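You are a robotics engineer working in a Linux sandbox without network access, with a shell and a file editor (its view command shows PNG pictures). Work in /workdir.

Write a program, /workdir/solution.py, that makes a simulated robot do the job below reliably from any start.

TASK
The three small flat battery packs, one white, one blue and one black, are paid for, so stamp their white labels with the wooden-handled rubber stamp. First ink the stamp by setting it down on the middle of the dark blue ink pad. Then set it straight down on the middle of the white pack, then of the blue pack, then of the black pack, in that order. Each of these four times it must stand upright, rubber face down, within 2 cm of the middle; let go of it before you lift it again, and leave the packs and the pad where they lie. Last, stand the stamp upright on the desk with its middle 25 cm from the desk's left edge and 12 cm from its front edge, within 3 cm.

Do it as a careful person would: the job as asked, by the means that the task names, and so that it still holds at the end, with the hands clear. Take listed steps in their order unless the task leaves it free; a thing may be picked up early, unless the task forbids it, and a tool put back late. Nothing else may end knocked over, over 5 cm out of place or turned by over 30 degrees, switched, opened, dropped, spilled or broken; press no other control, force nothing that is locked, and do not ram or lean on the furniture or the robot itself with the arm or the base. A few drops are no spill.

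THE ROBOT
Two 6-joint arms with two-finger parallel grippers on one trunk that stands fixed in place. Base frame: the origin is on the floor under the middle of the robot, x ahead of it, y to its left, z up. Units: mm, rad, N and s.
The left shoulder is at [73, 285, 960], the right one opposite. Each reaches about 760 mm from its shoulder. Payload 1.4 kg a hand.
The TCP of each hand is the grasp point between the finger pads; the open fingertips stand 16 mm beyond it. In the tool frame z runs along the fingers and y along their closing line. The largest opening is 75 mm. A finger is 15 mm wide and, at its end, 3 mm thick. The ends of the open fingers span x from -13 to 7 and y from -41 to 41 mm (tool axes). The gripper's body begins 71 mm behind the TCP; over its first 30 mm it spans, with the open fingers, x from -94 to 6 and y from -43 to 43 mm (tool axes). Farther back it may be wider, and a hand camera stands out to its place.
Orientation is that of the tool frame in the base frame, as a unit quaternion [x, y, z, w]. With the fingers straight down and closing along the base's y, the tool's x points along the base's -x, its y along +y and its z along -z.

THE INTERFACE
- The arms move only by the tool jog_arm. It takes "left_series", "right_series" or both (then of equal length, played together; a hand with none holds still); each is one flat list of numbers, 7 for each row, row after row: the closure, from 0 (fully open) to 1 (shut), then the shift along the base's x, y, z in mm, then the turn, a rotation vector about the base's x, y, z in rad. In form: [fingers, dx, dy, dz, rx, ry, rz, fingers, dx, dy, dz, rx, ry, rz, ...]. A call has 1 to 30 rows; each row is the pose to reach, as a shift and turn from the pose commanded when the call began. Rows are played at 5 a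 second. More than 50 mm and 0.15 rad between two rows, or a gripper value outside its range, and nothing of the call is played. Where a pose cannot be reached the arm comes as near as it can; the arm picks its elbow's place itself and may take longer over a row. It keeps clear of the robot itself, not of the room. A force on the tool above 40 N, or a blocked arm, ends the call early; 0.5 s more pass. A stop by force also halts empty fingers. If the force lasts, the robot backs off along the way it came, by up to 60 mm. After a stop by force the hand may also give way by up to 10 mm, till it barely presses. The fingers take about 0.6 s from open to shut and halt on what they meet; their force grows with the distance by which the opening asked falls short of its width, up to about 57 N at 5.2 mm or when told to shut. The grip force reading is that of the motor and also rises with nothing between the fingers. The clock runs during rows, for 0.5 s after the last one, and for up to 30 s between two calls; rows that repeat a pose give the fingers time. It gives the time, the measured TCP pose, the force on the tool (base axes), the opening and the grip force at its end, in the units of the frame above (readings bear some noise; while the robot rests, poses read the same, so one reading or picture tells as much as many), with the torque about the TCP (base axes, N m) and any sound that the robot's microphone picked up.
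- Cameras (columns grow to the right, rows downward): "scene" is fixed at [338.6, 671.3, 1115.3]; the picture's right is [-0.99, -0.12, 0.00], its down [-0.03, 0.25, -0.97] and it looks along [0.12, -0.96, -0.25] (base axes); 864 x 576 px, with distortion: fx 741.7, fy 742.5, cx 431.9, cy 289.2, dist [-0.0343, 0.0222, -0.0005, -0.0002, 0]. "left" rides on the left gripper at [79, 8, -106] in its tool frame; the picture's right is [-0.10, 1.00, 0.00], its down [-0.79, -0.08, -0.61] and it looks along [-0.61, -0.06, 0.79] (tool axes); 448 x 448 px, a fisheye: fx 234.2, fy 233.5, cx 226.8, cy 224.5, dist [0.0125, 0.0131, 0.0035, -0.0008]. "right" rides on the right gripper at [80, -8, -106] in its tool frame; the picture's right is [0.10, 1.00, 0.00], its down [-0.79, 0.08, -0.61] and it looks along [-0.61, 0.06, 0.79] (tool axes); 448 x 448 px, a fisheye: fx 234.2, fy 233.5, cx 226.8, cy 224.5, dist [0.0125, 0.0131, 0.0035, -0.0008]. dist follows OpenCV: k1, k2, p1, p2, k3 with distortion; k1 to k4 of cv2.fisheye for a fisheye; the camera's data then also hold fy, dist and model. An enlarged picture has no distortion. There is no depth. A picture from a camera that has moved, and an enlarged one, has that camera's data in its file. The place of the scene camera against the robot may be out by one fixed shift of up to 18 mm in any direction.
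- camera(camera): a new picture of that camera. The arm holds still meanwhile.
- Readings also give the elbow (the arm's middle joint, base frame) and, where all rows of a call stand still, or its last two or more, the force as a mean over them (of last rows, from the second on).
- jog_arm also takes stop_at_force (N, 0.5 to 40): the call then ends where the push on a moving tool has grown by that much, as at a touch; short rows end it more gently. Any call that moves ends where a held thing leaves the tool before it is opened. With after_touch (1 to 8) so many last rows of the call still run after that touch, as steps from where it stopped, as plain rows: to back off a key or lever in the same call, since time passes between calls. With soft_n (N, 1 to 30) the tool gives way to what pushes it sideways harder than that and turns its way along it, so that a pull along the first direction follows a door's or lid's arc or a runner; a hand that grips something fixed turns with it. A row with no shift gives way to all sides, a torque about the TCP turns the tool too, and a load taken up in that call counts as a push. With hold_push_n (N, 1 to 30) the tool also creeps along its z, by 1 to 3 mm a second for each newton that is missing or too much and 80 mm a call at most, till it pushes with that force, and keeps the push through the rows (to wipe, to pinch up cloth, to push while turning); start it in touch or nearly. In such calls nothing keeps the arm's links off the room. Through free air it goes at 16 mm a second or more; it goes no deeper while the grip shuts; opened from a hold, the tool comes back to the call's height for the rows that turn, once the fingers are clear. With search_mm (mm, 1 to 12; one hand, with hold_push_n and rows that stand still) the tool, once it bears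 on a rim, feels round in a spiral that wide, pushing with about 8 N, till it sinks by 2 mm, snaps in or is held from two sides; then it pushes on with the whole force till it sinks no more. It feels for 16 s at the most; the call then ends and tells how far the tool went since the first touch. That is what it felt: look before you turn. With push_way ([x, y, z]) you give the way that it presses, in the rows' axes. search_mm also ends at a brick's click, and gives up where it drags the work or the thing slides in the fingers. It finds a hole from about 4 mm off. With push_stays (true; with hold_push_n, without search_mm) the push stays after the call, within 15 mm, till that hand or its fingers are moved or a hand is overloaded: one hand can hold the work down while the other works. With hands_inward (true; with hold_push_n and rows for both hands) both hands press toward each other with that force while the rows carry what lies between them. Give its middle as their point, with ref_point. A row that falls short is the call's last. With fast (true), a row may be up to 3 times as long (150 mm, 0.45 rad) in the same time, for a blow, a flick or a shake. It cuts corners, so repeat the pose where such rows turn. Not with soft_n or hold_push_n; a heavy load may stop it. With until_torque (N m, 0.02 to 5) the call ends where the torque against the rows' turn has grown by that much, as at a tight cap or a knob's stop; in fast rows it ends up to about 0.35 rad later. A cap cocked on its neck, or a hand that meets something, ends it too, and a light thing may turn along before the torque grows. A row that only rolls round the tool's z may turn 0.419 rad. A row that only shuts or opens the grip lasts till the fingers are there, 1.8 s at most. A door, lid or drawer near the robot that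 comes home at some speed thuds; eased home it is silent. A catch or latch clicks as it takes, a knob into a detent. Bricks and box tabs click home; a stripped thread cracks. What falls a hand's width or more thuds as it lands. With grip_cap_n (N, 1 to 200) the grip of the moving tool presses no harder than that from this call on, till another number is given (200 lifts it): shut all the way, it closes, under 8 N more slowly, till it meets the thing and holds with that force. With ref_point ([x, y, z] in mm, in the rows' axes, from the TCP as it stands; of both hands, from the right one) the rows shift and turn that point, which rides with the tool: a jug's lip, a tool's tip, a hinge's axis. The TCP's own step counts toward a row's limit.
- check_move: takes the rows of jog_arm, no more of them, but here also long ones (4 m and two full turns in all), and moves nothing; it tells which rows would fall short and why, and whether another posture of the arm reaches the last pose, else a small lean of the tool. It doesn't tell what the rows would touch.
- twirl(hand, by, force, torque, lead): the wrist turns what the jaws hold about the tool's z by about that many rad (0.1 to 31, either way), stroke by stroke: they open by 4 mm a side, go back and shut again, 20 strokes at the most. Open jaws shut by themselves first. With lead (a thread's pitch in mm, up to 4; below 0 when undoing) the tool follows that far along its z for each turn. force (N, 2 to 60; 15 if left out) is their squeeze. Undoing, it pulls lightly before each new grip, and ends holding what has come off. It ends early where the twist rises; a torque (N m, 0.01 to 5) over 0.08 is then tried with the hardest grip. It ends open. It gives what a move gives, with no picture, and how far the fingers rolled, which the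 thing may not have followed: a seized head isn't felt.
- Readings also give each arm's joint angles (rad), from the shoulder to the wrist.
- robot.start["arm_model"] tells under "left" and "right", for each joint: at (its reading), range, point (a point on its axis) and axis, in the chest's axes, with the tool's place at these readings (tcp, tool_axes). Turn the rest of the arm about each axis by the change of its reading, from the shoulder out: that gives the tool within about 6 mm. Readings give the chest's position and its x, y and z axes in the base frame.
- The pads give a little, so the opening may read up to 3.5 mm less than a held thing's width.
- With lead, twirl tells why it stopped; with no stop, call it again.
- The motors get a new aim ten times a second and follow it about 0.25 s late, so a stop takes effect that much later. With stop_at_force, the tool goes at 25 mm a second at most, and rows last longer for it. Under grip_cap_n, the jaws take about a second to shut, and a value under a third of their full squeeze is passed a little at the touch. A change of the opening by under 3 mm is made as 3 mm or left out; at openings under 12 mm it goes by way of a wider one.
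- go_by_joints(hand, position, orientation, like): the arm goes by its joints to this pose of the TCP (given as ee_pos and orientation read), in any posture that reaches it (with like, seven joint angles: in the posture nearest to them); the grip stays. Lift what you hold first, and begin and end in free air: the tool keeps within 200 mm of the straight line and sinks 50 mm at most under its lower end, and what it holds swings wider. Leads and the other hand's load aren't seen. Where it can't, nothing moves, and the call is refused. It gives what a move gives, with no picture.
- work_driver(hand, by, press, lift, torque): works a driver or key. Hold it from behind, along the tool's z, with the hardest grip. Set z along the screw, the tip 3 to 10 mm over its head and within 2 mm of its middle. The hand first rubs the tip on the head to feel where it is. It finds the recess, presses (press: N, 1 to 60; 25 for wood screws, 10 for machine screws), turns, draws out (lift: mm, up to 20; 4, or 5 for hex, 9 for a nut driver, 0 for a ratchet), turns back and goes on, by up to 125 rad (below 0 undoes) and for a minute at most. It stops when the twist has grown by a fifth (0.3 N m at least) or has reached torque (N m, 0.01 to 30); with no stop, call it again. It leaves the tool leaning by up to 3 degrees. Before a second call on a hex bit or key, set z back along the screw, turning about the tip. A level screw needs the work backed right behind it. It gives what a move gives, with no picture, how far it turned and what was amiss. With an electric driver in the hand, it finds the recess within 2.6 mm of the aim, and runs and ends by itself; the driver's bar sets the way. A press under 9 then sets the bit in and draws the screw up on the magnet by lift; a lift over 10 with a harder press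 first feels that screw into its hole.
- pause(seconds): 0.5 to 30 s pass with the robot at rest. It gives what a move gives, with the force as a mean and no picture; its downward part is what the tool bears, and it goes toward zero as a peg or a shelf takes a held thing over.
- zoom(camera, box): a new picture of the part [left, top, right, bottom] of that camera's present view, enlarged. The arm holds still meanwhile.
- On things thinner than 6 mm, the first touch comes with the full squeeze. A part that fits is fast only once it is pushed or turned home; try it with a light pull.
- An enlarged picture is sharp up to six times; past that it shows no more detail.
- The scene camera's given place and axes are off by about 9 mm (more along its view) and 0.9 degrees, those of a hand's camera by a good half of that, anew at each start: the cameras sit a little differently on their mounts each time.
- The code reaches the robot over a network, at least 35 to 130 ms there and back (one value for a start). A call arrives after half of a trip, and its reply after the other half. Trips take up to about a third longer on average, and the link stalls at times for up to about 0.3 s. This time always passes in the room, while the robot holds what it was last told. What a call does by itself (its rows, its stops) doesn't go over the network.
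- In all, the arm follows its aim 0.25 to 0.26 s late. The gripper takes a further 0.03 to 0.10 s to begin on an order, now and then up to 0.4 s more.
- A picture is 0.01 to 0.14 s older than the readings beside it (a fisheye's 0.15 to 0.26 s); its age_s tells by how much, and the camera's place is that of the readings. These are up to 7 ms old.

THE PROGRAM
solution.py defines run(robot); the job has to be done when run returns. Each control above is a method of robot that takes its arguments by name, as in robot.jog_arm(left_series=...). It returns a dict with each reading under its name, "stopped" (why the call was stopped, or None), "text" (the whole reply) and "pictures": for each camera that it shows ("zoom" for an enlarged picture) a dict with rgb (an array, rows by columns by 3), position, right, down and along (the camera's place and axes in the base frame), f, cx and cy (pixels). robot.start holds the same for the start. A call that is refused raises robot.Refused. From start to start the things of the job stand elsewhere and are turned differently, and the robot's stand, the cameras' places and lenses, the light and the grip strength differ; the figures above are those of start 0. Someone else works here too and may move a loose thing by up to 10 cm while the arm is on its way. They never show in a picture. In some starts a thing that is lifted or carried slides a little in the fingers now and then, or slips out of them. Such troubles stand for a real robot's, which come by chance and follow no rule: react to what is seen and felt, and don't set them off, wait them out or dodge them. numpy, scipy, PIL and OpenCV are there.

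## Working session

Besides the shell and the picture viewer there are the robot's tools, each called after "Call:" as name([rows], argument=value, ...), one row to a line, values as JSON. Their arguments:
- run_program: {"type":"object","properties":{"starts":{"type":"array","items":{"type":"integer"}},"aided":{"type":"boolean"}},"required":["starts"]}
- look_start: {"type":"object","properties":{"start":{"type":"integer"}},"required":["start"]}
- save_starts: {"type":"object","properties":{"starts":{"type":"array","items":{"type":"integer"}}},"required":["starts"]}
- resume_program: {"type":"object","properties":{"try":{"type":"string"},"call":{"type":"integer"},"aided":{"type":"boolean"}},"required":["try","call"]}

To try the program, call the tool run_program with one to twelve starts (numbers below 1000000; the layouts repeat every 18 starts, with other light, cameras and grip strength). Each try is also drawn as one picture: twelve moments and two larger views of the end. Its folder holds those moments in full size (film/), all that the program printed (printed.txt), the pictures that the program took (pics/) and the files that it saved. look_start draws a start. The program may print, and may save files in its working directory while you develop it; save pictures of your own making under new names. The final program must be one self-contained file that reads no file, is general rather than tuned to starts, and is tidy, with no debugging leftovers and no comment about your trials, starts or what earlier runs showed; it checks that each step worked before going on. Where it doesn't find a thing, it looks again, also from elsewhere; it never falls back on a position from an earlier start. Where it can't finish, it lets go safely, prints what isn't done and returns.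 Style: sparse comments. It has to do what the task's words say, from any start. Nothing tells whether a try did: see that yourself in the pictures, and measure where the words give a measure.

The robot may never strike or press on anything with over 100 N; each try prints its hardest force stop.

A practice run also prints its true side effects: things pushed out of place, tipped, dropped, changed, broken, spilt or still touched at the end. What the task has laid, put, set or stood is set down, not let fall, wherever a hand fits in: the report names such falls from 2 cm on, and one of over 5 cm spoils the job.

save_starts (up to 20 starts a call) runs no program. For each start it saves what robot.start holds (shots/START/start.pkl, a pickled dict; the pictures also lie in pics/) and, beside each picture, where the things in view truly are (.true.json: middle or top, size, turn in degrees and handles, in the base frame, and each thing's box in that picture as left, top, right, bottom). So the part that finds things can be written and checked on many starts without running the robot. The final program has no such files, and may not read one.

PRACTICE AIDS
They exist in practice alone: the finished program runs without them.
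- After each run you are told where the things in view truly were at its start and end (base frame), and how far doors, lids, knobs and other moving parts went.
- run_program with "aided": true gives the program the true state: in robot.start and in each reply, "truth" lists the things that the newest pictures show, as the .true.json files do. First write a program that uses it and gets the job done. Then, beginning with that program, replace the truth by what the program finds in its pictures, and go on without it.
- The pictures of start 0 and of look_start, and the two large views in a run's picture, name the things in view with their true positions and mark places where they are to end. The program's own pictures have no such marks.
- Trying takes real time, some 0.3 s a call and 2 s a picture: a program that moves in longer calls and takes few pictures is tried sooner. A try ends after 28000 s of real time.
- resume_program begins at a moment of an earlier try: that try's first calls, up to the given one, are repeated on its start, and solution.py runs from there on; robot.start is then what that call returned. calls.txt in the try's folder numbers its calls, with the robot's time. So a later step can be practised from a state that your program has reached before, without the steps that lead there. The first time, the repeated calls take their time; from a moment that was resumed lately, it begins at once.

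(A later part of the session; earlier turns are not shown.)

Call:
run_program(starts=[1009,1010,2000,2001,2002,2003,2004,2005,2006,2007,2008,2009], aided=true)

```text
start 1009: the program ran to its end; ended at 11 s after 31 calls; force stops 0; side effects: none; picture: runs/014_start1009/film.png
truly, at the start (base frame, mm): rubber stamp middle [478.0, -123.0, 799.0], turned -90.0 degrees; open ink pad middle [567.0, -33.0, 765.0], turned 114.0 degrees; white cell pack middle [554.0, -269.0, 765.0], turned -45.0 degrees; blue cell pack middle [408.0, -138.0, 765.0], turned 21.0 degrees; black cell pack middle [420.0, -291.0, 765.0], turned 82.0 degrees; repair desk middle [740.0, -400.0, 380.0], turned -90.0 degrees; screw dish middle [665.0, -165.0, 772.0], turned -90.0 degrees; repair card middle [660.0, 30.0, 760.0], turned -86.0 degrees
truly, at the end (base frame, mm): rubber stamp middle [478.0, -123.0, 799.0], turned -90.0 degrees; open ink pad middle [567.0, -33.0, 765.0], turned 114.0 degrees; white cell pack middle [554.0, -269.0, 765.0], turned -45.0 degrees; blue cell pack middle [408.0, -138.0, 765.0], turned 21.0 degrees; black cell pack middle [420.0, -291.0, 765.0], turned 82.0 degrees; repair desk middle [740.0, -400.0, 380.0], turned -90.0 degrees; screw dish middle [665.0, -165.0, 772.0], turned -90.0 degrees; black precision screwdriver middle [697.0, -487.0, 769.0], turned 161.0 degrees; grey-faced rumble motor middle [738.0, -432.0, 772.0], turned -86.0 degrees; pouch battery middle [747.0, -405.0, 773.0], turned -62.0 degrees; right motor lead middle [751.0, -446.0, 792.0]; right motor plug middle [759.0, -445.0, 795.0], turned -107.0 degrees; left motor lead middle [771.0, -384.0, 789.0]; red battery lead middle [763.0, -438.0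, 794.0]; gold reset button middle [770.0, -415.0, 795.0], slid to -0.0 (shut 0.0, open 1.0); silver-faced rumble motor middle [761.0, -382.0, 772.0], turned -94.0 degrees
truly, parts that move: inner thumbstick turns from 0 (shut) to 22 (open) degrees: 0 at the start, 0 to 0 on the way, 0 at the end; right trigger turns from 0 (shut) to 18 (open) degrees: -0 at the start, -0 to -0 on the way, -0 at the end; gold reset button slides from 0 (shut) to 1 (open) mm: -0 at the start, -0 to -0 on the way, -0 at the end

start 1010: the program ran to its end; ended at 13 s after 33 calls; force stops 0; side effects: none; picture: runs/014_start1010/film.png
truly, at the start (base frame, mm): rubber stamp middle [462.0, 72.0, 799.0], turned -90.0 degrees; open ink pad middle [570.0, -9.0, 765.0], turned -70.0 degrees; white cell pack middle [523.0, -292.0, 765.0], turned 7.0 degrees; blue cell pack middle [452.0, -211.0, 765.0], turned 130.0 degrees; black cell pack middle [379.0, -206.0, 765.0], turned 170.0 degrees; repair desk middle [740.0, -400.0, 380.0], turned -90.0 degrees; brass screw middle [653.0, -180.0, 775.0], turned 94.0 degrees; brass screw middle [654.0, -162.0, 775.0], turned -156.0 degrees; screw dish middle [665.0, -165.0, 772.0], turned -90.0 degrees; brass screw middle [678.0, -168.0, 775.0], turned -36.0 degrees; brass screw middle [676.0, -151.0, 775.0], turned -106.0 degrees
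truly, at the end (base frame, mm): rubber stamp middle [462.0, 72.0, 799.0], turned -90.0 degrees; open ink pad middle [570.0, -9.0, 765.0], turned -70.0 degrees; white cell pack middle [523.0, -292.0, 765.0], turned 7.0 degrees; blue cell pack middle [452.0, -211.0, 765.0], turned 130.0 degrees; black cell pack middle [379.0, -206.0, 765.0], turned 170.0 degrees; repair desk middle [740.0, -400.0, 380.0], turned -90.0 degrees; repair card middle [660.0, 30.0, 760.0], turned -86.0 degrees; parts scale tare button middle [704.0, 215.0, 779.0], slid to -0.0 (shut 0.0, open 2.0); brass screw middle [653.0, -180.0, 775.0], turned 94.0 degrees; brass screw middle [654.0, -162.0, 775.0], turned -156.0 degrees
truly, parts that move: parts scale tare button slides from 0 (shut) to 2 (open) mm: -0 at the start, -0 to -0 on the way, -0 at the end

start 2000: the program ran to its end; ended at 10 s after 31 calls; force stops 0; side effects: none; picture: runs/014_start2000/film.png
truly, at the start (base frame, mm): rubber stamp middle [462.0, 72.0, 799.0], turned -90.0 degrees; open ink pad middle [570.0, -9.0, 765.0], turned -70.0 degrees; white cell pack middle [523.0, -292.0, 765.0], turned 7.0 degrees; blue cell pack middle [452.0, -211.0, 765.0], turned 130.0 degrees; black cell pack middle [379.0, -206.0, 765.0], turned 170.0 degrees; repair desk middle [740.0, -400.0, 380.0], turned -90.0 degrees; brass screw middle [653.0, -180.0, 775.0], turned 94.0 degrees; brass screw middle [654.0, -162.0, 775.0], turned -156.0 degrees; screw dish middle [665.0, -165.0, 772.0], turned -90.0 degrees; brass screw middle [678.0, -168.0, 775.0], turned -36.0 degrees; brass screw middle [676.0, -151.0, 775.0], turned -106.0 degrees; repair card middle [660.0, 30.0, 760.0], turned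 -86.0 degrees
truly, at the end (base frame, mm): rubber stamp middle [462.0, 72.0, 799.0], turned -90.0 degrees; open ink pad middle [570.0, -9.0, 765.0], turned -70.0 degrees; white cell pack middle [523.0, -292.0, 765.0], turned 7.0 degrees; blue cell pack middle [452.0, -211.0, 765.0], turned 130.0 degrees; black cell pack middle [379.0, -206.0, 765.0], turned 170.0 degrees; repair desk middle [740.0, -400.0, 380.0], turned -90.0 degrees; brass screw middle [653.0, -180.0, 775.0], turned 94.0 degrees; brass screw middle [654.0, -162.0, 775.0], turned -156.0 degrees; screw dish middle [665.0, -165.0, 772.0], turned -90.0 degrees; brass screw middle [678.0, -168.0, 775.0], turned -36.0 degrees; brass screw middle [676.0, -151.0, 775.0], turned -106.0 degrees; black precision screwdriver middle [697.0, -487.0, 769.0], turned 161.0 degrees; grey-faced rumble motor middle [738.0, -432.0, 772.0], turned -86.0 degrees; pouch battery middle [747.0, -405.0, 773.0], turned -62.0 degrees; silver-faced rumble motor middle [761.0, -382.0, 772.0], turned -94.0 degrees; work mat middle [753.0, -403.0, 761.0], turned -90.0 degrees
truly, parts that move: gold reset button slides from 0 (shut) to 1 (open) mm: -0 at the start, -0 to -0 on the way, -0 at the end

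start 2001: the program ran to its end; ended at 12 s after 32 calls; force stops 0; side effects: none; picture: runs/014_start2001/film.png
truly, at the start (base frame, mm): rubber stamp middle [400.0, 36.0, 799.0], turned -90.0 degrees; open ink pad middle [488.0, 65.0, 765.0], turned 122.0 degrees; white cell pack middle [517.0, -235.0, 765.0], turned 176.0 degrees; blue cell pack middle [536.0, -139.0, 765.0], turned -81.0 degrees; black cell pack middle [520.0, -73.0, 765.0], turned -22.0 degrees; repair desk middle [740.0, -350.0, 380.0], turned -90.0 degrees; brass screw middle [653.0, -130.0, 775.0], turned 94.0 degrees; brass screw middle [654.0, -112.0, 775.0], turned -156.0 degrees; screw dish middle [665.0, -115.0, 772.0], turned -90.0 degrees; brass screw middle [676.0, -101.0, 775.0], turned -106.0 degrees; repair card middle [660.0, 80.0, 760.0], turned -86.0 degrees
truly, at the end (base frame, mm): rubber stamp middle [400.0, 36.0, 799.0], turned -90.0 degrees; open ink pad middle [488.0, 65.0, 765.0], turned 122.0 degrees; white cell pack middle [517.0, -235.0, 765.0], turned 176.0 degrees; blue cell pack middle [536.0, -139.0, 765.0], turned -81.0 degrees; black cell pack middle [520.0, -73.0, 765.0], turned -22.0 degrees; repair desk middle [740.0, -350.0, 380.0], turned -90.0 degrees; black precision screwdriver middle [697.0, -437.0, 769.0], turned 161.0 degrees; brass screw middle [653.0, -130.0, 775.0], turned 94.0 degrees; grey-faced rumble motor middle [738.0, -382.0, 772.0], turned -86.0 degrees; right motor lead middle [751.0, -396.0, 792.0]; pouch battery middle [747.0, -355.0, 773.0], turned -62.0 degrees; right motor plug middle [759.0, -395.0, 795.0], turned -107.0 degrees; brass screw middle [654.0, -112.0, 775.0], turned -156.0 degrees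; red battery lead middle [763.0, -388.0, 794.0]; gold reset button middle [770.0, -365.0, 795.0], slid to -0.0 (shut 0.0, open 1.0); left motor lead middle [771.0, -334.0, 789.0]
truly, parts that move: gold reset button slides from 0 (shut) to 1 (open) mm: -0 at the start, -0 to -0 on the way, -0 at the end; right paddle microswitch button slides from 0 (shut) to 1 (open) mm: -0 at the start, -0 to -0 on the way, -0 at the end

start 2002: the program ran to its end; ended at 9 s after 30 calls; force stops 0; side effects: none; picture: runs/014_start2002/film.png
truly, at the start (base frame, mm): rubber stamp middle [427.0, -40.0, 799.0], turned -90.0 degrees; open ink pad middle [540.0, -13.0, 765.0], turned 126.0 degrees; white cell pack middle [596.0, -201.0, 765.0], turned -116.0 degrees; blue cell pack middle [517.0, -184.0, 765.0], turned -101.0 degrees; black cell pack middle [476.0, -112.0, 765.0], turned -83.0 degrees; repair desk middle [790.0, -350.0, 380.0], turned -90.0 degrees; repair card middle [710.0, 80.0, 760.0], turned -86.0 degrees; screw dish middle [715.0, -115.0, 772.0], turned -90.0 degrees
truly, at the end (base frame, mm): rubber stamp middle [427.0, -40.0, 799.0], turned -90.0 degrees; open ink pad middle [540.0, -13.0, 765.0], turned 126.0 degrees; white cell pack middle [596.0, -201.0, 765.0], turned -116.0 degrees; blue cell pack middle [517.0, -184.0, 765.0], turned -101.0 degrees; black cell pack middle [476.0, -112.0, 765.0], turned -83.0 degrees; repair desk middle [790.0, -350.0, 380.0], turned -90.0 degrees; screw dish middle [715.0, -115.0, 772.0], turned -90.0 degrees; repair card middle [710.0, 80.0, 760.0], turned -86.0 degrees

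start 2003: the program ran to its end; ended at 9 s after 30 calls; force stops 0; side effects: none; picture: runs/014_start2003/film.png
truly, at the start (base frame, mm): rubber stamp middle [456.0, 39.0, 799.0], turned -90.0 degrees; open ink pad middle [551.0, 41.0, 765.0], turned -167.0 degrees; white cell pack middle [632.0, -178.0, 765.0], turned -76.0 degrees; blue cell pack middle [554.0, -92.0, 765.0], turned -23.0 degrees; black cell pack middle [453.0, -92.0, 765.0], turned 156.0 degrees; repair desk middle [790.0, -350.0, 380.0], turned -90.0 degrees; repair card middle [710.0, 80.0, 760.0], turned -86.0 degrees
truly, at the end (base frame, mm): rubber stamp middle [456.0, 39.0, 799.0], turned -90.0 degrees; open ink pad middle [551.0, 41.0, 765.0], turned -167.0 degrees; white cell pack middle [632.0, -178.0, 765.0], turned -76.0 degrees; blue cell pack middle [554.0, -92.0, 765.0], turned -23.0 degrees; black cell pack middle [453.0, -92.0, 765.0], turned 156.0 degrees; repair desk middle [790.0, -350.0, 380.0], turned -90.0 degrees; brass screw middle [704.0, -112.0, 775.0], turned -156.0 degrees; brass screw middle [703.0, -130.0, 775.0], turned 94.0 degrees; screw dish middle [715.0, -115.0, 772.0], turned -90.0 degrees; repair card middle [710.0, 80.0, 760.0], turned -86.0 degrees; brass screw middle [726.0, -101.0, 775.0], turned -106.0 degrees; brass screw middle [728.0, -118.0, 775.0], turned -36.0 degrees

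start 2004: the program ran to its end; ended at 14 s after 32 calls; force stops 0; side effects: none; picture: runs/014_start2004/film.png
truly, at the start (base frame, mm): rubber stamp middle [396.0, -13.0, 799.0], turned -90.0 degrees; open ink pad middle [551.0, -24.0, 765.0], turned 83.0 degrees; white cell pack middle [528.0, -118.0, 765.0], turned -79.0 degrees; blue cell pack middle [470.0, -286.0, 765.0], turned -87.0 degrees; black cell pack middle [379.0, -279.0, 765.0], turned -107.0 degrees; repair desk middle [740.0, -400.0, 380.0], turned -90.0 degrees; brass screw middle [653.0, -180.0, 775.0], turned 94.0 degrees; brass screw middle [654.0, -162.0, 775.0], turned -156.0 degrees; screw dish middle [665.0, -165.0, 772.0], turned -90.0 degrees; brass screw middle [678.0, -168.0, 775.0], turned -36.0 degrees; brass screw middle [676.0, -151.0, 775.0], turned -106.0 degrees; repair card middle [660.0, 30.0, 760.0], turned -86.0 degrees; parts scale tare button middle [704.0, 215.0, 779.0], slid to -0.0 (shut 0.0, open 2.0)
truly, at the end (base frame, mm): rubber stamp middle [396.0, -13.0, 799.0], turned -90.0 degrees; open ink pad middle [551.0, -24.0, 765.0], turned 83.0 degrees; white cell pack middle [528.0, -118.0, 765.0], turned -79.0 degrees; blue cell pack middle [470.0, -286.0, 765.0], turned -87.0 degrees; black cell pack middle [379.0, -279.0, 765.0], turned -107.0 degrees; repair desk middle [740.0, -400.0, 380.0], turned -90.0 degrees; repair card middle [660.0, 30.0, 760.0], turned -86.0 degrees; parts scale tare button middle [704.0, 215.0, 779.0], slid to -0.0 (shut 0.0, open 2.0); brass screw middle [653.0, -180.0, 775.0], turned 94.0 degrees; brass screw middle [654.0, -162.0, 775.0], turned -156.0 degrees
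truly, parts that move: parts scale tare button slides from 0 (shut) to 2 (open) mm: -0 at the start, -0 to -0 on the way, -0 at the end

start 2005: the program ran to its end; ended at 12 s after 30 calls; force stops 0; side effects: none; picture: runs/014_start2005/film.png
truly, at the start (base frame, mm): rubber stamp middle [449.0, -2.0, 799.0], turned -90.0 degrees; open ink pad middle [536.0, 22.0, 765.0], turned -104.0 degrees; white cell pack middle [623.0, -74.0, 765.0], turned -69.0 degrees; blue cell pack middle [485.0, -267.0, 765.0], turned -109.0 degrees; black cell pack middle [432.0, -153.0, 765.0], turned 97.0 degrees; repair desk middle [790.0, -400.0, 380.0], turned -90.0 degrees; brass screw middle [703.0, -180.0, 775.0], turned 94.0 degrees; brass screw middle [704.0, -162.0, 775.0], turned -156.0 degrees; screw dish middle [715.0, -165.0, 772.0], turned -90.0 degrees; brass screw middle [728.0, -168.0, 775.0], turned -36.0 degrees; brass screw middle [726.0, -151.0, 775.0], turned -106.0 degrees; repair card middle [710.0, 30.0, 760.0], turned -86.0 degrees
truly, at the end (base frame, mm): rubber stamp middle [449.0, -2.0, 799.0], turned -90.0 degrees; open ink pad middle [536.0, 22.0, 765.0], turned -104.0 degrees; white cell pack middle [623.0, -74.0, 765.0], turned -69.0 degrees; blue cell pack middle [485.0, -267.0, 765.0], turned -109.0 degrees; black cell pack middle [432.0, -153.0, 765.0], turned 97.0 degrees; repair desk middle [790.0, -400.0, 380.0], turned -90.0 degrees; brass screw middle [703.0, -180.0, 775.0], turned 94.0 degrees; brass screw middle [704.0, -162.0, 775.0], turned -156.0 degrees; screw dish middle [715.0, -165.0, 772.0], turned -90.0 degrees; brass screw middle [728.0, -168.0, 775.0], turned -36.0 degrees; brass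 screw middle [726.0, -151.0, 775.0], turned -106.0 degrees; black precision screwdriver middle [747.0, -487.0, 769.0], turned 161.0 degrees; grey-faced rumble motor middle [788.0, -432.0, 772.0], turned -86.0 degrees; pouch battery middle [797.0, -405.0, 773.0], turned -62.0 degrees; silver-faced rumble motor middle [811.0, -382.0, 772.0], turned -94.0 degrees; work mat middle [803.0, -403.0, 761.0], turned -90.0 degrees

start 2006: the program ran to its end; ended at 10 s after 30 calls; force stops 0; side effects: none; picture: runs/014_start2006/film.png
truly, at the start (base frame, mm): rubber stamp middle [554.0, 84.0, 799.0], turned -90.0 degrees; open ink pad middle [656.0, 1.0, 765.0], turned -63.0 degrees; white cell pack middle [543.0, -60.0, 765.0], turned -122.0 degrees; blue cell pack middle [670.0, -267.0, 765.0], turned -74.0 degrees; black cell pack middle [531.0, -148.0, 765.0], turned 107.0 degrees; repair desk middle [840.0, -400.0, 380.0], turned -90.0 degrees
truly, at the end (base frame, mm): rubber stamp middle [554.0, 84.0, 799.0], turned -90.0 degrees; open ink pad middle [656.0, 1.0, 765.0], turned -63.0 degrees; white cell pack middle [543.0, -60.0, 765.0], turned -122.0 degrees; blue cell pack middle [670.0, -267.0, 765.0], turned -74.0 degrees; black cell pack middle [531.0, -148.0, 765.0], turned 107.0 degrees; repair desk middle [840.0, -400.0, 380.0], turned -90.0 degrees; repair card middle [760.0, 30.0, 760.0], turned -86.0 degrees

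start 2007: the program ran to its end; ended at 12 s after 33 calls; force stops 0; side effects: none; picture: runs/014_start2007/film.png
truly, at the start (base frame, mm): rubber stamp middle [389.0, 30.0, 799.0], turned -90.0 degrees; open ink pad middle [485.0, -18.0, 765.0], turned 58.0 degrees; white cell pack middle [534.0, -299.0, 765.0], turned 47.0 degrees; blue cell pack middle [586.0, -66.0, 765.0], turned -88.0 degrees; black cell pack middle [402.0, -289.0, 765.0], turned 118.0 degrees; repair desk middle [740.0, -400.0, 380.0], turned -90.0 degrees; screw dish middle [665.0, -165.0, 772.0], turned -90.0 degrees
truly, at the end (base frame, mm): rubber stamp middle [389.0, 30.0, 799.0], turned -90.0 degrees; open ink pad middle [485.0, -18.0, 765.0], turned 58.0 degrees; white cell pack middle [534.0, -299.0, 765.0], turned 47.0 degrees; blue cell pack middle [586.0, -66.0, 765.0], turned -88.0 degrees; black cell pack middle [402.0, -289.0, 765.0], turned 118.0 degrees; repair desk middle [740.0, -400.0, 380.0], turned -90.0 degrees; repair card middle [660.0, 30.0, 760.0], turned -86.0 degrees; parts scale tare button middle [704.0, 215.0, 779.0], slid to -0.0 (shut 0.0, open 2.0); brass screw middle [653.0, -180.0, 775.0], turned 94.0 degrees; brass screw middle [654.0, -162.0, 775.0], turned -156.0 degrees
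truly, parts that move: parts scale tare button slides from 0 (shut) to 2 (open) mm: -0 at the start, -0 to -0 on the way, -0 at the end

start 2008: the program ran to its end; ended at 10 s after 29 calls; force stops 0; side effects: none; picture: runs/014_start2008/film.png
truly, at the start (base frame, mm): rubber stamp middle [433.0, -78.0, 799.0], turned -90.0 degrees; open ink pad middle [539.0, -111.0, 765.0], turned -154.0 degrees; white cell pack middle [612.0, -267.0, 765.0], turned 141.0 degrees; blue cell pack middle [472.0, -297.0, 765.0], turned -27.0 degrees; black cell pack middle [450.0, -194.0, 765.0], turned 9.0 degrees; repair desk middle [790.0, -450.0, 380.0], turned -90.0 degrees; screw dish middle [715.0, -215.0, 772.0], turned -90.0 degrees; brass screw middle [726.0, -201.0, 775.0], turned -106.0 degrees
truly, at the end (base frame, mm): rubber stamp middle [433.0, -78.0, 799.0], turned -90.0 degrees; open ink pad middle [539.0, -111.0, 765.0], turned -154.0 degrees; white cell pack middle [612.0, -267.0, 765.0], turned 141.0 degrees; blue cell pack middle [472.0, -297.0, 765.0], turned -27.0 degrees; black cell pack middle [450.0, -194.0, 765.0], turned 9.0 degrees; repair desk middle [790.0, -450.0, 380.0], turned -90.0 degrees; repair card middle [710.0, -20.0, 760.0], turned -86.0 degrees; brass screw middle [726.0, -201.0, 775.0], turned -106.0 degrees; screw dish middle [715.0, -215.0, 772.0], turned -90.0 degrees

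start 2009: the program ran to its end; ended at 15 s after 33 calls; force stops 0; side effects: none; picture: runs/014_start2009/film.png
truly, at the start (base frame, mm): rubber stamp middle [508.0, -117.0, 799.0], turned -90.0 degrees; open ink pad middle [615.0, -33.0, 765.0], turned -176.0 degrees; white cell pack middle [599.0, -153.0, 765.0], turned 94.0 degrees; blue cell pack middle [484.0, -217.0, 765.0], turned -73.0 degrees; black cell pack middle [545.0, -292.0, 765.0], turned -173.0 degrees; repair desk middle [790.0, -450.0, 380.0], turned -90.0 degrees
truly, at the end (base frame, mm): rubber stamp middle [508.0, -117.0, 799.0], turned -90.0 degrees; open ink pad middle [615.0, -33.0, 765.0], turned -176.0 degrees; white cell pack middle [599.0, -153.0, 765.0], turned 94.0 degrees; blue cell pack middle [484.0, -217.0, 765.0], turned -73.0 degrees; black cell pack middle [545.0, -292.0, 765.0], turned -173.0 degrees; repair desk middle [790.0, -450.0, 380.0], turned -90.0 degrees; repair card middle [710.0, -20.0, 760.0], turned -86.0 degrees
truly, parts that move: parts scale tare button slides from 0 (shut) to 2 (open) mm: -0 at the start, -0 to -0 on the way, -0 at the end
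```

Call:
run_program(starts=[2010,2011,2012,2013,2014,2015,2016,2017,2018,2019,2020,2021], aided=true)

```text
start 2010: the program ran to its end; ended at 13 s after 30 calls; force stops 0; side effects: none; picture: runs/015_start2010/film.png
truly, at the start (base frame, mm): rubber stamp middle [432.0, -97.0, 799.0], turned -90.0 degrees; open ink pad middle [566.0, -51.0, 765.0], turned 166.0 degrees; white cell pack middle [518.0, -316.0, 765.0], turned -71.0 degrees; blue cell pack middle [586.0, -244.0, 765.0], turned -112.0 degrees; black cell pack middle [498.0, -158.0, 765.0], turned -164.0 degrees; repair desk middle [790.0, -450.0, 380.0], turned -90.0 degrees; brass screw middle [703.0, -230.0, 775.0], turned 94.0 degrees; brass screw middle [704.0, -212.0, 775.0], turned -156.0 degrees; screw dish middle [715.0, -215.0, 772.0], turned -90.0 degrees; brass screw middle [728.0, -218.0, 775.0], turned -36.0 degrees; brass screw middle [726.0, -201.0, 775.0], turned -106.0 degrees
truly, at the end (base frame, mm): rubber stamp middle [432.0, -97.0, 799.0], turned -90.0 degrees; open ink pad middle [566.0, -51.0, 765.0], turned 166.0 degrees; white cell pack middle [518.0, -316.0, 765.0], turned -71.0 degrees; blue cell pack middle [586.0, -244.0, 765.0], turned -112.0 degrees; black cell pack middle [498.0, -158.0, 765.0], turned -164.0 degrees; repair desk middle [790.0, -450.0, 380.0], turned -90.0 degrees; brass screw middle [703.0, -230.0, 775.0], turned 94.0 degrees; brass screw middle [704.0, -212.0, 775.0], turned -156.0 degrees; screw dish middle [715.0, -215.0, 772.0], turned -90.0 degrees; brass screw middle [728.0, -218.0, 775.0], turned -36.0 degrees; brass screw middle [726.0, -201.0, 775.0], turned -106.0 degrees; black precision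 screwdriver middle [747.0, -537.0, 769.0], turned 161.0 degrees; pouch battery middle [797.0, -455.0, 773.0], turned -62.0 degrees; grey-faced rumble motor middle [788.0, -482.0, 772.0], turned -86.0 degrees

start 2011: the program ran to its end; ended at 10 s after 30 calls; force stops 0; side effects: none; picture: runs/015_start2011/film.png
truly, at the start (base frame, mm): rubber stamp middle [586.0, -106.0, 799.0], turned -90.0 degrees; open ink pad middle [622.0, -30.0, 765.0], turned 1.0 degrees; white cell pack middle [552.0, -281.0, 765.0], turned -11.0 degrees; blue cell pack middle [505.0, -183.0, 765.0], turned -29.0 degrees; black cell pack middle [517.0, -100.0, 765.0], turned -92.0 degrees; repair desk middle [790.0, -450.0, 380.0], turned -90.0 degrees; screw dish middle [715.0, -215.0, 772.0], turned -90.0 degrees; repair card middle [710.0, -20.0, 760.0], turned -86.0 degrees
truly, at the end (base frame, mm): rubber stamp middle [586.0, -106.0, 799.0], turned -90.0 degrees; open ink pad middle [622.0, -30.0, 765.0], turned 1.0 degrees; white cell pack middle [552.0, -281.0, 765.0], turned -11.0 degrees; blue cell pack middle [505.0, -183.0, 765.0], turned -29.0 degrees; black cell pack middle [517.0, -100.0, 765.0], turned -92.0 degrees; repair desk middle [790.0, -450.0, 380.0], turned -90.0 degrees; repair card middle [710.0, -20.0, 760.0], turned -86.0 degrees; screw dish middle [715.0, -215.0, 772.0], turned -90.0 degrees; parts scale tare button middle [754.0, 165.0, 779.0], slid to -0.0 (shut 0.0, open 2.0)
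truly, parts that move: parts scale tare button slides from 0 (shut) to 2 (open) mm: -0 at the start, -0 to -0 on the way, -0 at the end

start 2012: the program ran to its end; ended at 12 s after 32 calls; force stops 0; side effects: none; picture: runs/015_start2012/film.png
truly, at the start (base frame, mm): rubber stamp middle [440.0, 96.0, 799.0], turned -90.0 degrees; open ink pad middle [542.0, -34.0, 765.0], turned 152.0 degrees; white cell pack middle [575.0, -144.0, 765.0], turned 104.0 degrees; blue cell pack middle [620.0, -223.0, 765.0], turned -51.0 degrees; black cell pack middle [427.0, -48.0, 765.0], turned -47.0 degrees; repair desk middle [790.0, -400.0, 380.0], turned -90.0 degrees
truly, at the end (base frame, mm): rubber stamp middle [440.0, 96.0, 799.0], turned -90.0 degrees; open ink pad middle [542.0, -34.0, 765.0], turned 152.0 degrees; white cell pack middle [575.0, -144.0, 765.0], turned 104.0 degrees; blue cell pack middle [620.0, -223.0, 765.0], turned -51.0 degrees; black cell pack middle [427.0, -48.0, 765.0], turned -47.0 degrees; repair desk middle [790.0, -400.0, 380.0], turned -90.0 degrees; repair card middle [710.0, 30.0, 760.0], turned -86.0 degrees; parts scale tare button middle [754.0, 215.0, 779.0], slid to -0.0 (shut 0.0, open 2.0)
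truly, parts that move: parts scale tare button slides from 0 (shut) to 2 (open) mm: -0 at the start, -0 to -0 on the way, -0 at the end

start 2013: the program ran to its end; ended at 10 s after 30 calls; force stops 0; side effects: none; picture: runs/015_start2013/film.png
truly, at the start (base frame, mm): rubber stamp middle [582.0, 47.0, 799.0], turned -90.0 degrees; open ink pad middle [664.0, 13.0, 765.0], turned 127.0 degrees; white cell pack middle [553.0, -27.0, 765.0], turned -89.0 degrees; blue cell pack middle [582.0, -148.0, 765.0], turned 58.0 degrees; black cell pack middle [514.0, -225.0, 765.0], turned 178.0 degrees; repair desk middle [840.0, -350.0, 380.0], turned -90.0 degrees; brass screw middle [753.0, -130.0, 775.0], turned 94.0 degrees; brass screw middle [754.0, -112.0, 775.0], turned -156.0 degrees
truly, at the end (base frame, mm): rubber stamp middle [582.0, 47.0, 799.0], turned -90.0 degrees; open ink pad middle [664.0, 13.0, 765.0], turned 127.0 degrees; white cell pack middle [553.0, -27.0, 765.0], turned -89.0 degrees; blue cell pack middle [582.0, -148.0, 765.0], turned 58.0 degrees; black cell pack middle [514.0, -225.0, 765.0], turned 178.0 degrees; repair desk middle [840.0, -350.0, 380.0], turned -90.0 degrees; black precision screwdriver middle [797.0, -437.0, 769.0], turned 161.0 degrees; brass screw middle [753.0, -130.0, 775.0], turned 94.0 degrees

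start 2014: the program ran to its end; ended at 9 s after 29 calls; force stops 0; side effects: none; picture: runs/015_start2014/film.png
truly, at the start (base frame, mm): rubber stamp middle [579.0, -50.0, 799.0], turned -90.0 degrees; open ink pad middle [657.0, -84.0, 765.0], turned 67.0 degrees; white cell pack middle [697.0, -330.0, 765.0], turned -177.0 degrees; blue cell pack middle [611.0, -355.0, 765.0], turned 18.0 degrees; black cell pack middle [543.0, -145.0, 765.0], turned -5.0 degrees; repair desk middle [840.0, -450.0, 380.0], turned -90.0 degrees; brass screw middle [754.0, -212.0, 775.0], turned -156.0 degrees; screw dish middle [765.0, -215.0, 772.0], turned -90.0 degrees; brass screw middle [778.0, -218.0, 775.0], turned -36.0 degrees; brass screw middle [776.0, -201.0, 775.0], turned -106.0 degrees
truly, at the end (base frame, mm): rubber stamp middle [579.0, -50.0, 799.0], turned -90.0 degrees; open ink pad middle [657.0, -84.0, 765.0], turned 67.0 degrees; white cell pack middle [697.0, -330.0, 765.0], turned -177.0 degrees; blue cell pack middle [611.0, -355.0, 765.0], turned 18.0 degrees; black cell pack middle [543.0, -145.0, 765.0], turned -5.0 degrees; repair desk middle [840.0, -450.0, 380.0], turned -90.0 degrees; repair card middle [760.0, -20.0, 760.0], turned -86.0 degrees

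start 2015: the program ran to its end; ended at 10 s after 30 calls; force stops 0; side effects: none; picture: runs/015_start2015/film.png
truly, at the start (base frame, mm): rubber stamp middle [513.0, -23.0, 799.0], turned -90.0 degrees; open ink pad middle [647.0, -24.0, 765.0], turned 69.0 degrees; white cell pack middle [588.0, -338.0, 765.0], turned -47.0 degrees; blue cell pack middle [504.0, -287.0, 765.0], turned 84.0 degrees; black cell pack middle [531.0, -165.0, 765.0], turned -123.0 degrees; repair desk middle [840.0, -450.0, 380.0], turned -90.0 degrees
truly, at the end (base frame, mm): rubber stamp middle [513.0, -23.0, 799.0], turned -90.0 degrees; open ink pad middle [647.0, -24.0, 765.0], turned 69.0 degrees; white cell pack middle [588.0, -338.0, 765.0], turned -47.0 degrees; blue cell pack middle [504.0, -287.0, 765.0], turned 84.0 degrees; black cell pack middle [531.0, -165.0, 765.0], turned -123.0 degrees; repair desk middle [840.0, -450.0, 380.0], turned -90.0 degrees; screw dish middle [765.0, -215.0, 772.0], turned -90.0 degrees

start 2016: the program ran to its end; ended at 15 s after 32 calls; force stops 0; side effects: none; picture: runs/015_start2016/film.png
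truly, at the start (base frame, mm): rubber stamp middle [483.0, -208.0, 799.0], turned -90.0 degrees; open ink pad middle [598.0, -33.0, 765.0], turned -90.0 degrees; white cell pack middle [632.0, -334.0, 765.0], turned 75.0 degrees; blue cell pack middle [567.0, -311.0, 765.0], turned 124.0 degrees; black cell pack middle [454.0, -286.0, 765.0], turned -10.0 degrees; repair desk middle [790.0, -450.0, 380.0], turned -90.0 degrees; screw dish middle [715.0, -215.0, 772.0], turned -90.0 degrees
truly, at the end (base frame, mm): rubber stamp middle [483.0, -208.0, 799.0], turned -90.0 degrees; open ink pad middle [598.0, -33.0, 765.0], turned -90.0 degrees; white cell pack middle [632.0, -334.0, 765.0], turned 75.0 degrees; blue cell pack middle [567.0, -311.0, 765.0], turned 124.0 degrees; black cell pack middle [454.0, -286.0, 765.0], turned -10.0 degrees; repair desk middle [790.0, -450.0, 380.0], turned -90.0 degrees; repair card middle [710.0, -20.0, 760.0], turned -86.0 degrees
truly, parts that move: parts scale tare button slides from 0 (shut) to 2 (open) mm: -0 at the start, -0 to -0 on the way, -0 at the end

start 2017: the program ran to its end; ended at 13 s after 32 calls; force stops 0; side effects: none; picture: runs/015_start2017/film.png
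truly, at the start (base frame, mm): rubber stamp middle [478.0, -123.0, 799.0], turned -90.0 degrees; open ink pad middle [567.0, -33.0, 765.0], turned 114.0 degrees; white cell pack middle [554.0, -269.0, 765.0], turned -45.0 degrees; blue cell pack middle [408.0, -138.0, 765.0], turned 21.0 degrees; black cell pack middle [420.0, -291.0, 765.0], turned 82.0 degrees; repair desk middle [740.0, -400.0, 380.0], turned -90.0 degrees; repair card middle [660.0, 30.0, 760.0], turned -86.0 degrees; brass screw middle [653.0, -180.0, 775.0], turned 94.0 degrees; brass screw middle [654.0, -162.0, 775.0], turned -156.0 degrees; screw dish middle [665.0, -165.0, 772.0], turned -90.0 degrees; brass screw middle [678.0, -167.0, 775.0], turned -36.0 degrees; brass screw middle [676.0, -151.0, 775.0], turned -106.0 degrees
truly, at the end (base frame, mm): rubber stamp middle [478.0, -123.0, 799.0], turned -90.0 degrees; open ink pad middle [567.0, -33.0, 765.0], turned 114.0 degrees; white cell pack middle [554.0, -269.0, 765.0], turned -45.0 degrees; blue cell pack middle [408.0, -138.0, 765.0], turned 21.0 degrees; black cell pack middle [420.0, -291.0, 765.0], turned 82.0 degrees; repair desk middle [740.0, -400.0, 380.0], turned -90.0 degrees; repair card middle [660.0, 30.0, 760.0], turned -86.0 degrees; parts scale tare button middle [704.0, 215.0, 779.0], slid to -0.0 (shut 0.0, open 2.0); brass screw middle [653.0, -180.0, 775.0], turned 94.0 degrees; brass screw middle [654.0, -162.0, 775.0], turned -156.0 degrees
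truly, parts that move: parts scale tare button slides from 0 (shut) to 2 (open) mm: -0 at the start, -0 to -0 on the way, -0 at the end

start 2018: the program ran to its end; ended at 12 s after 33 calls; force stops 0; side effects: none; picture: runs/015_start2018/film.png
truly, at the start (base frame, mm): rubber stamp middle [462.0, 72.0, 799.0], turned -90.0 degrees; open ink pad middle [570.0, -9.0, 765.0], turned -70.0 degrees; white cell pack middle [523.0, -292.0, 765.0], turned 7.0 degrees; blue cell pack middle [452.0, -211.0, 765.0], turned 130.0 degrees; black cell pack middle [379.0, -206.0, 765.0], turned 170.0 degrees; repair desk middle [740.0, -400.0, 380.0], turned -90.0 degrees; screw dish middle [665.0, -165.0, 772.0], turned -90.0 degrees
truly, at the end (base frame, mm): rubber stamp middle [462.0, 72.0, 799.0], turned -90.0 degrees; open ink pad middle [570.0, -9.0, 765.0], turned -70.0 degrees; white cell pack middle [523.0, -292.0, 765.0], turned 7.0 degrees; blue cell pack middle [452.0, -211.0, 765.0], turned 130.0 degrees; black cell pack middle [379.0, -206.0, 765.0], turned 170.0 degrees; repair desk middle [740.0, -400.0, 380.0], turned -90.0 degrees; repair card middle [660.0, 30.0, 760.0], turned -86.0 degrees; parts scale tare button middle [704.0, 215.0, 779.0], slid to -0.0 (shut 0.0, open 2.0)
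truly, parts that move: parts scale tare button slides from 0 (shut) to 2 (open) mm: -0 at the start, -0 to -0 on the way, -0 at the end

start 2019: the program ran to its end; ended at 12 s after 32 calls; force stops 0; side effects: none; picture: runs/015_start2019/film.png
truly, at the start (base frame, mm): rubber stamp middle [400.0, 36.0, 799.0], turned -90.0 degrees; open ink pad middle [488.0, 65.0, 765.0], turned 122.0 degrees; white cell pack middle [517.0, -235.0, 765.0], turned 176.0 degrees; blue cell pack middle [536.0, -139.0, 765.0], turned -81.0 degrees; black cell pack middle [520.0, -73.0, 765.0], turned -22.0 degrees; repair desk middle [740.0, -350.0, 380.0], turned -90.0 degrees; screw dish middle [665.0, -115.0, 772.0], turned -90.0 degrees; repair card middle [660.0, 80.0, 760.0], turned -86.0 degrees
truly, at the end (base frame, mm): rubber stamp middle [400.0, 36.0, 799.0], turned -90.0 degrees; open ink pad middle [488.0, 65.0, 765.0], turned 122.0 degrees; white cell pack middle [517.0, -235.0, 765.0], turned 176.0 degrees; blue cell pack middle [536.0, -139.0, 765.0], turned -81.0 degrees; black cell pack middle [520.0, -73.0, 765.0], turned -22.0 degrees; repair desk middle [740.0, -350.0, 380.0], turned -90.0 degrees; repair card middle [660.0, 80.0, 760.0], turned -86.0 degrees; parts scale tare button middle [704.0, 265.0, 779.0], slid to -0.0 (shut 0.0, open 2.0); brass screw middle [676.0, -101.0, 775.0], turned -106.0 degrees; screw dish middle [665.0, -115.0, 772.0], turned -90.0 degrees
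truly, parts that move: gold reset button slides from 0 (shut) to 1 (open) mm: -0 at the start, -0 to -0 on the way, -0 at the end; parts scale tare button slides from 0 (shut) to 2 (open) mm: -0 at the start, -0 to -0 on the way, -0 at the end

start 2020: the program ran to its end; ended at 10 s after 30 calls; force stops 0; side effects: none; picture: runs/015_start2020/film.png
truly, at the start (base frame, mm): rubber stamp middle [427.0, -40.0, 799.0], turned -90.0 degrees; open ink pad middle [540.0, -13.0, 765.0], turned 126.0 degrees; white cell pack middle [596.0, -201.0, 765.0], turned -116.0 degrees; blue cell pack middle [517.0, -184.0, 765.0], turned -101.0 degrees; black cell pack middle [476.0, -112.0, 765.0], turned -83.0 degrees; repair desk middle [790.0, -350.0, 380.0], turned -90.0 degrees; repair card middle [710.0, 80.0, 760.0], turned -86.0 degrees; brass screw middle [703.0, -130.0, 775.0], turned 94.0 degrees; brass screw middle [704.0, -112.0, 775.0], turned -156.0 degrees; screw dish middle [715.0, -115.0, 772.0], turned -90.0 degrees
truly, at the end (base frame, mm): rubber stamp middle [427.0, -40.0, 799.0], turned -90.0 degrees; open ink pad middle [540.0, -13.0, 765.0], turned 126.0 degrees; white cell pack middle [596.0, -201.0, 765.0], turned -116.0 degrees; blue cell pack middle [517.0, -184.0, 765.0], turned -101.0 degrees; black cell pack middle [476.0, -112.0, 765.0], turned -83.0 degrees; repair desk middle [790.0, -350.0, 380.0], turned -90.0 degrees; black precision screwdriver middle [747.0, -437.0, 769.0], turned 161.0 degrees; brass screw middle [703.0, -130.0, 775.0], turned 94.0 degrees; brass screw middle [704.0, -112.0, 775.0], turned -156.0 degrees; grey-faced rumble motor middle [788.0, -382.0, 772.0], turned -86.0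 degrees; screw dish middle [715.0, -115.0, 772.0], turned -90.0 degrees; pouch battery middle [797.0, -355.0, 773.0], turned -62.0 degrees; brass screw middle [728.0, -118.0, 775.0], turned -36.0 degrees; work mat middle [803.0, -353.0, 761.0], turned -90.0 degrees; brass screw middle [726.0, -101.0, 775.0], turned -106.0 degrees; silver-faced rumble motor middle [811.0, -332.0, 772.0], turned -94.0 degrees

start 2021: the program ran to its end; ended at 11 s after 30 calls; force stops 0; side effects: none; picture: runs/015_start2021/film.png
truly, at the start (base frame, mm): rubber stamp middle [456.0, 39.0, 799.0], turned -90.0 degrees; open ink pad middle [551.0, 41.0, 765.0], turned -167.0 degrees; white cell pack middle [632.0, -178.0, 765.0], turned -76.0 degrees; blue cell pack middle [554.0, -92.0, 765.0], turned -23.0 degrees; black cell pack middle [453.0, -92.0, 765.0], turned 156.0 degrees; repair desk middle [790.0, -350.0, 380.0], turned -90.0 degrees
truly, at the end (base frame, mm): rubber stamp middle [456.0, 39.0, 799.0], turned -90.0 degrees; open ink pad middle [551.0, 41.0, 765.0], turned -167.0 degrees; white cell pack middle [632.0, -178.0, 765.0], turned -76.0 degrees; blue cell pack middle [554.0, -92.0, 765.0], turned -23.0 degrees; black cell pack middle [453.0, -92.0, 765.0], turned 156.0 degrees; repair desk middle [790.0, -350.0, 380.0], turned -90.0 degrees; screw dish middle [715.0, -115.0, 772.0], turned -90.0 degrees; repair card middle [710.0, 80.0, 760.0], turned -86.0 degrees; brass screw middle [726.0, -101.0, 775.0], turned -106.0 degrees
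```

```bash
ls /workdir/runs | tail -26 | tr '\n' ' '
```

```text
013_start1010 013_start1011 014_start1009 014_start1010 014_start2000 014_start2001 014_start2002 014_start2003 014_start2004 014_start2005 014_start2006 014_start2007 014_start2008 014_start2009 015_start2010 015_start2011 015_start2012 015_start2013 015_start2014 015_start2015 015_start2016 015_start2017 015_start2018 015_start2019 015_start2020 015_start2021 
```

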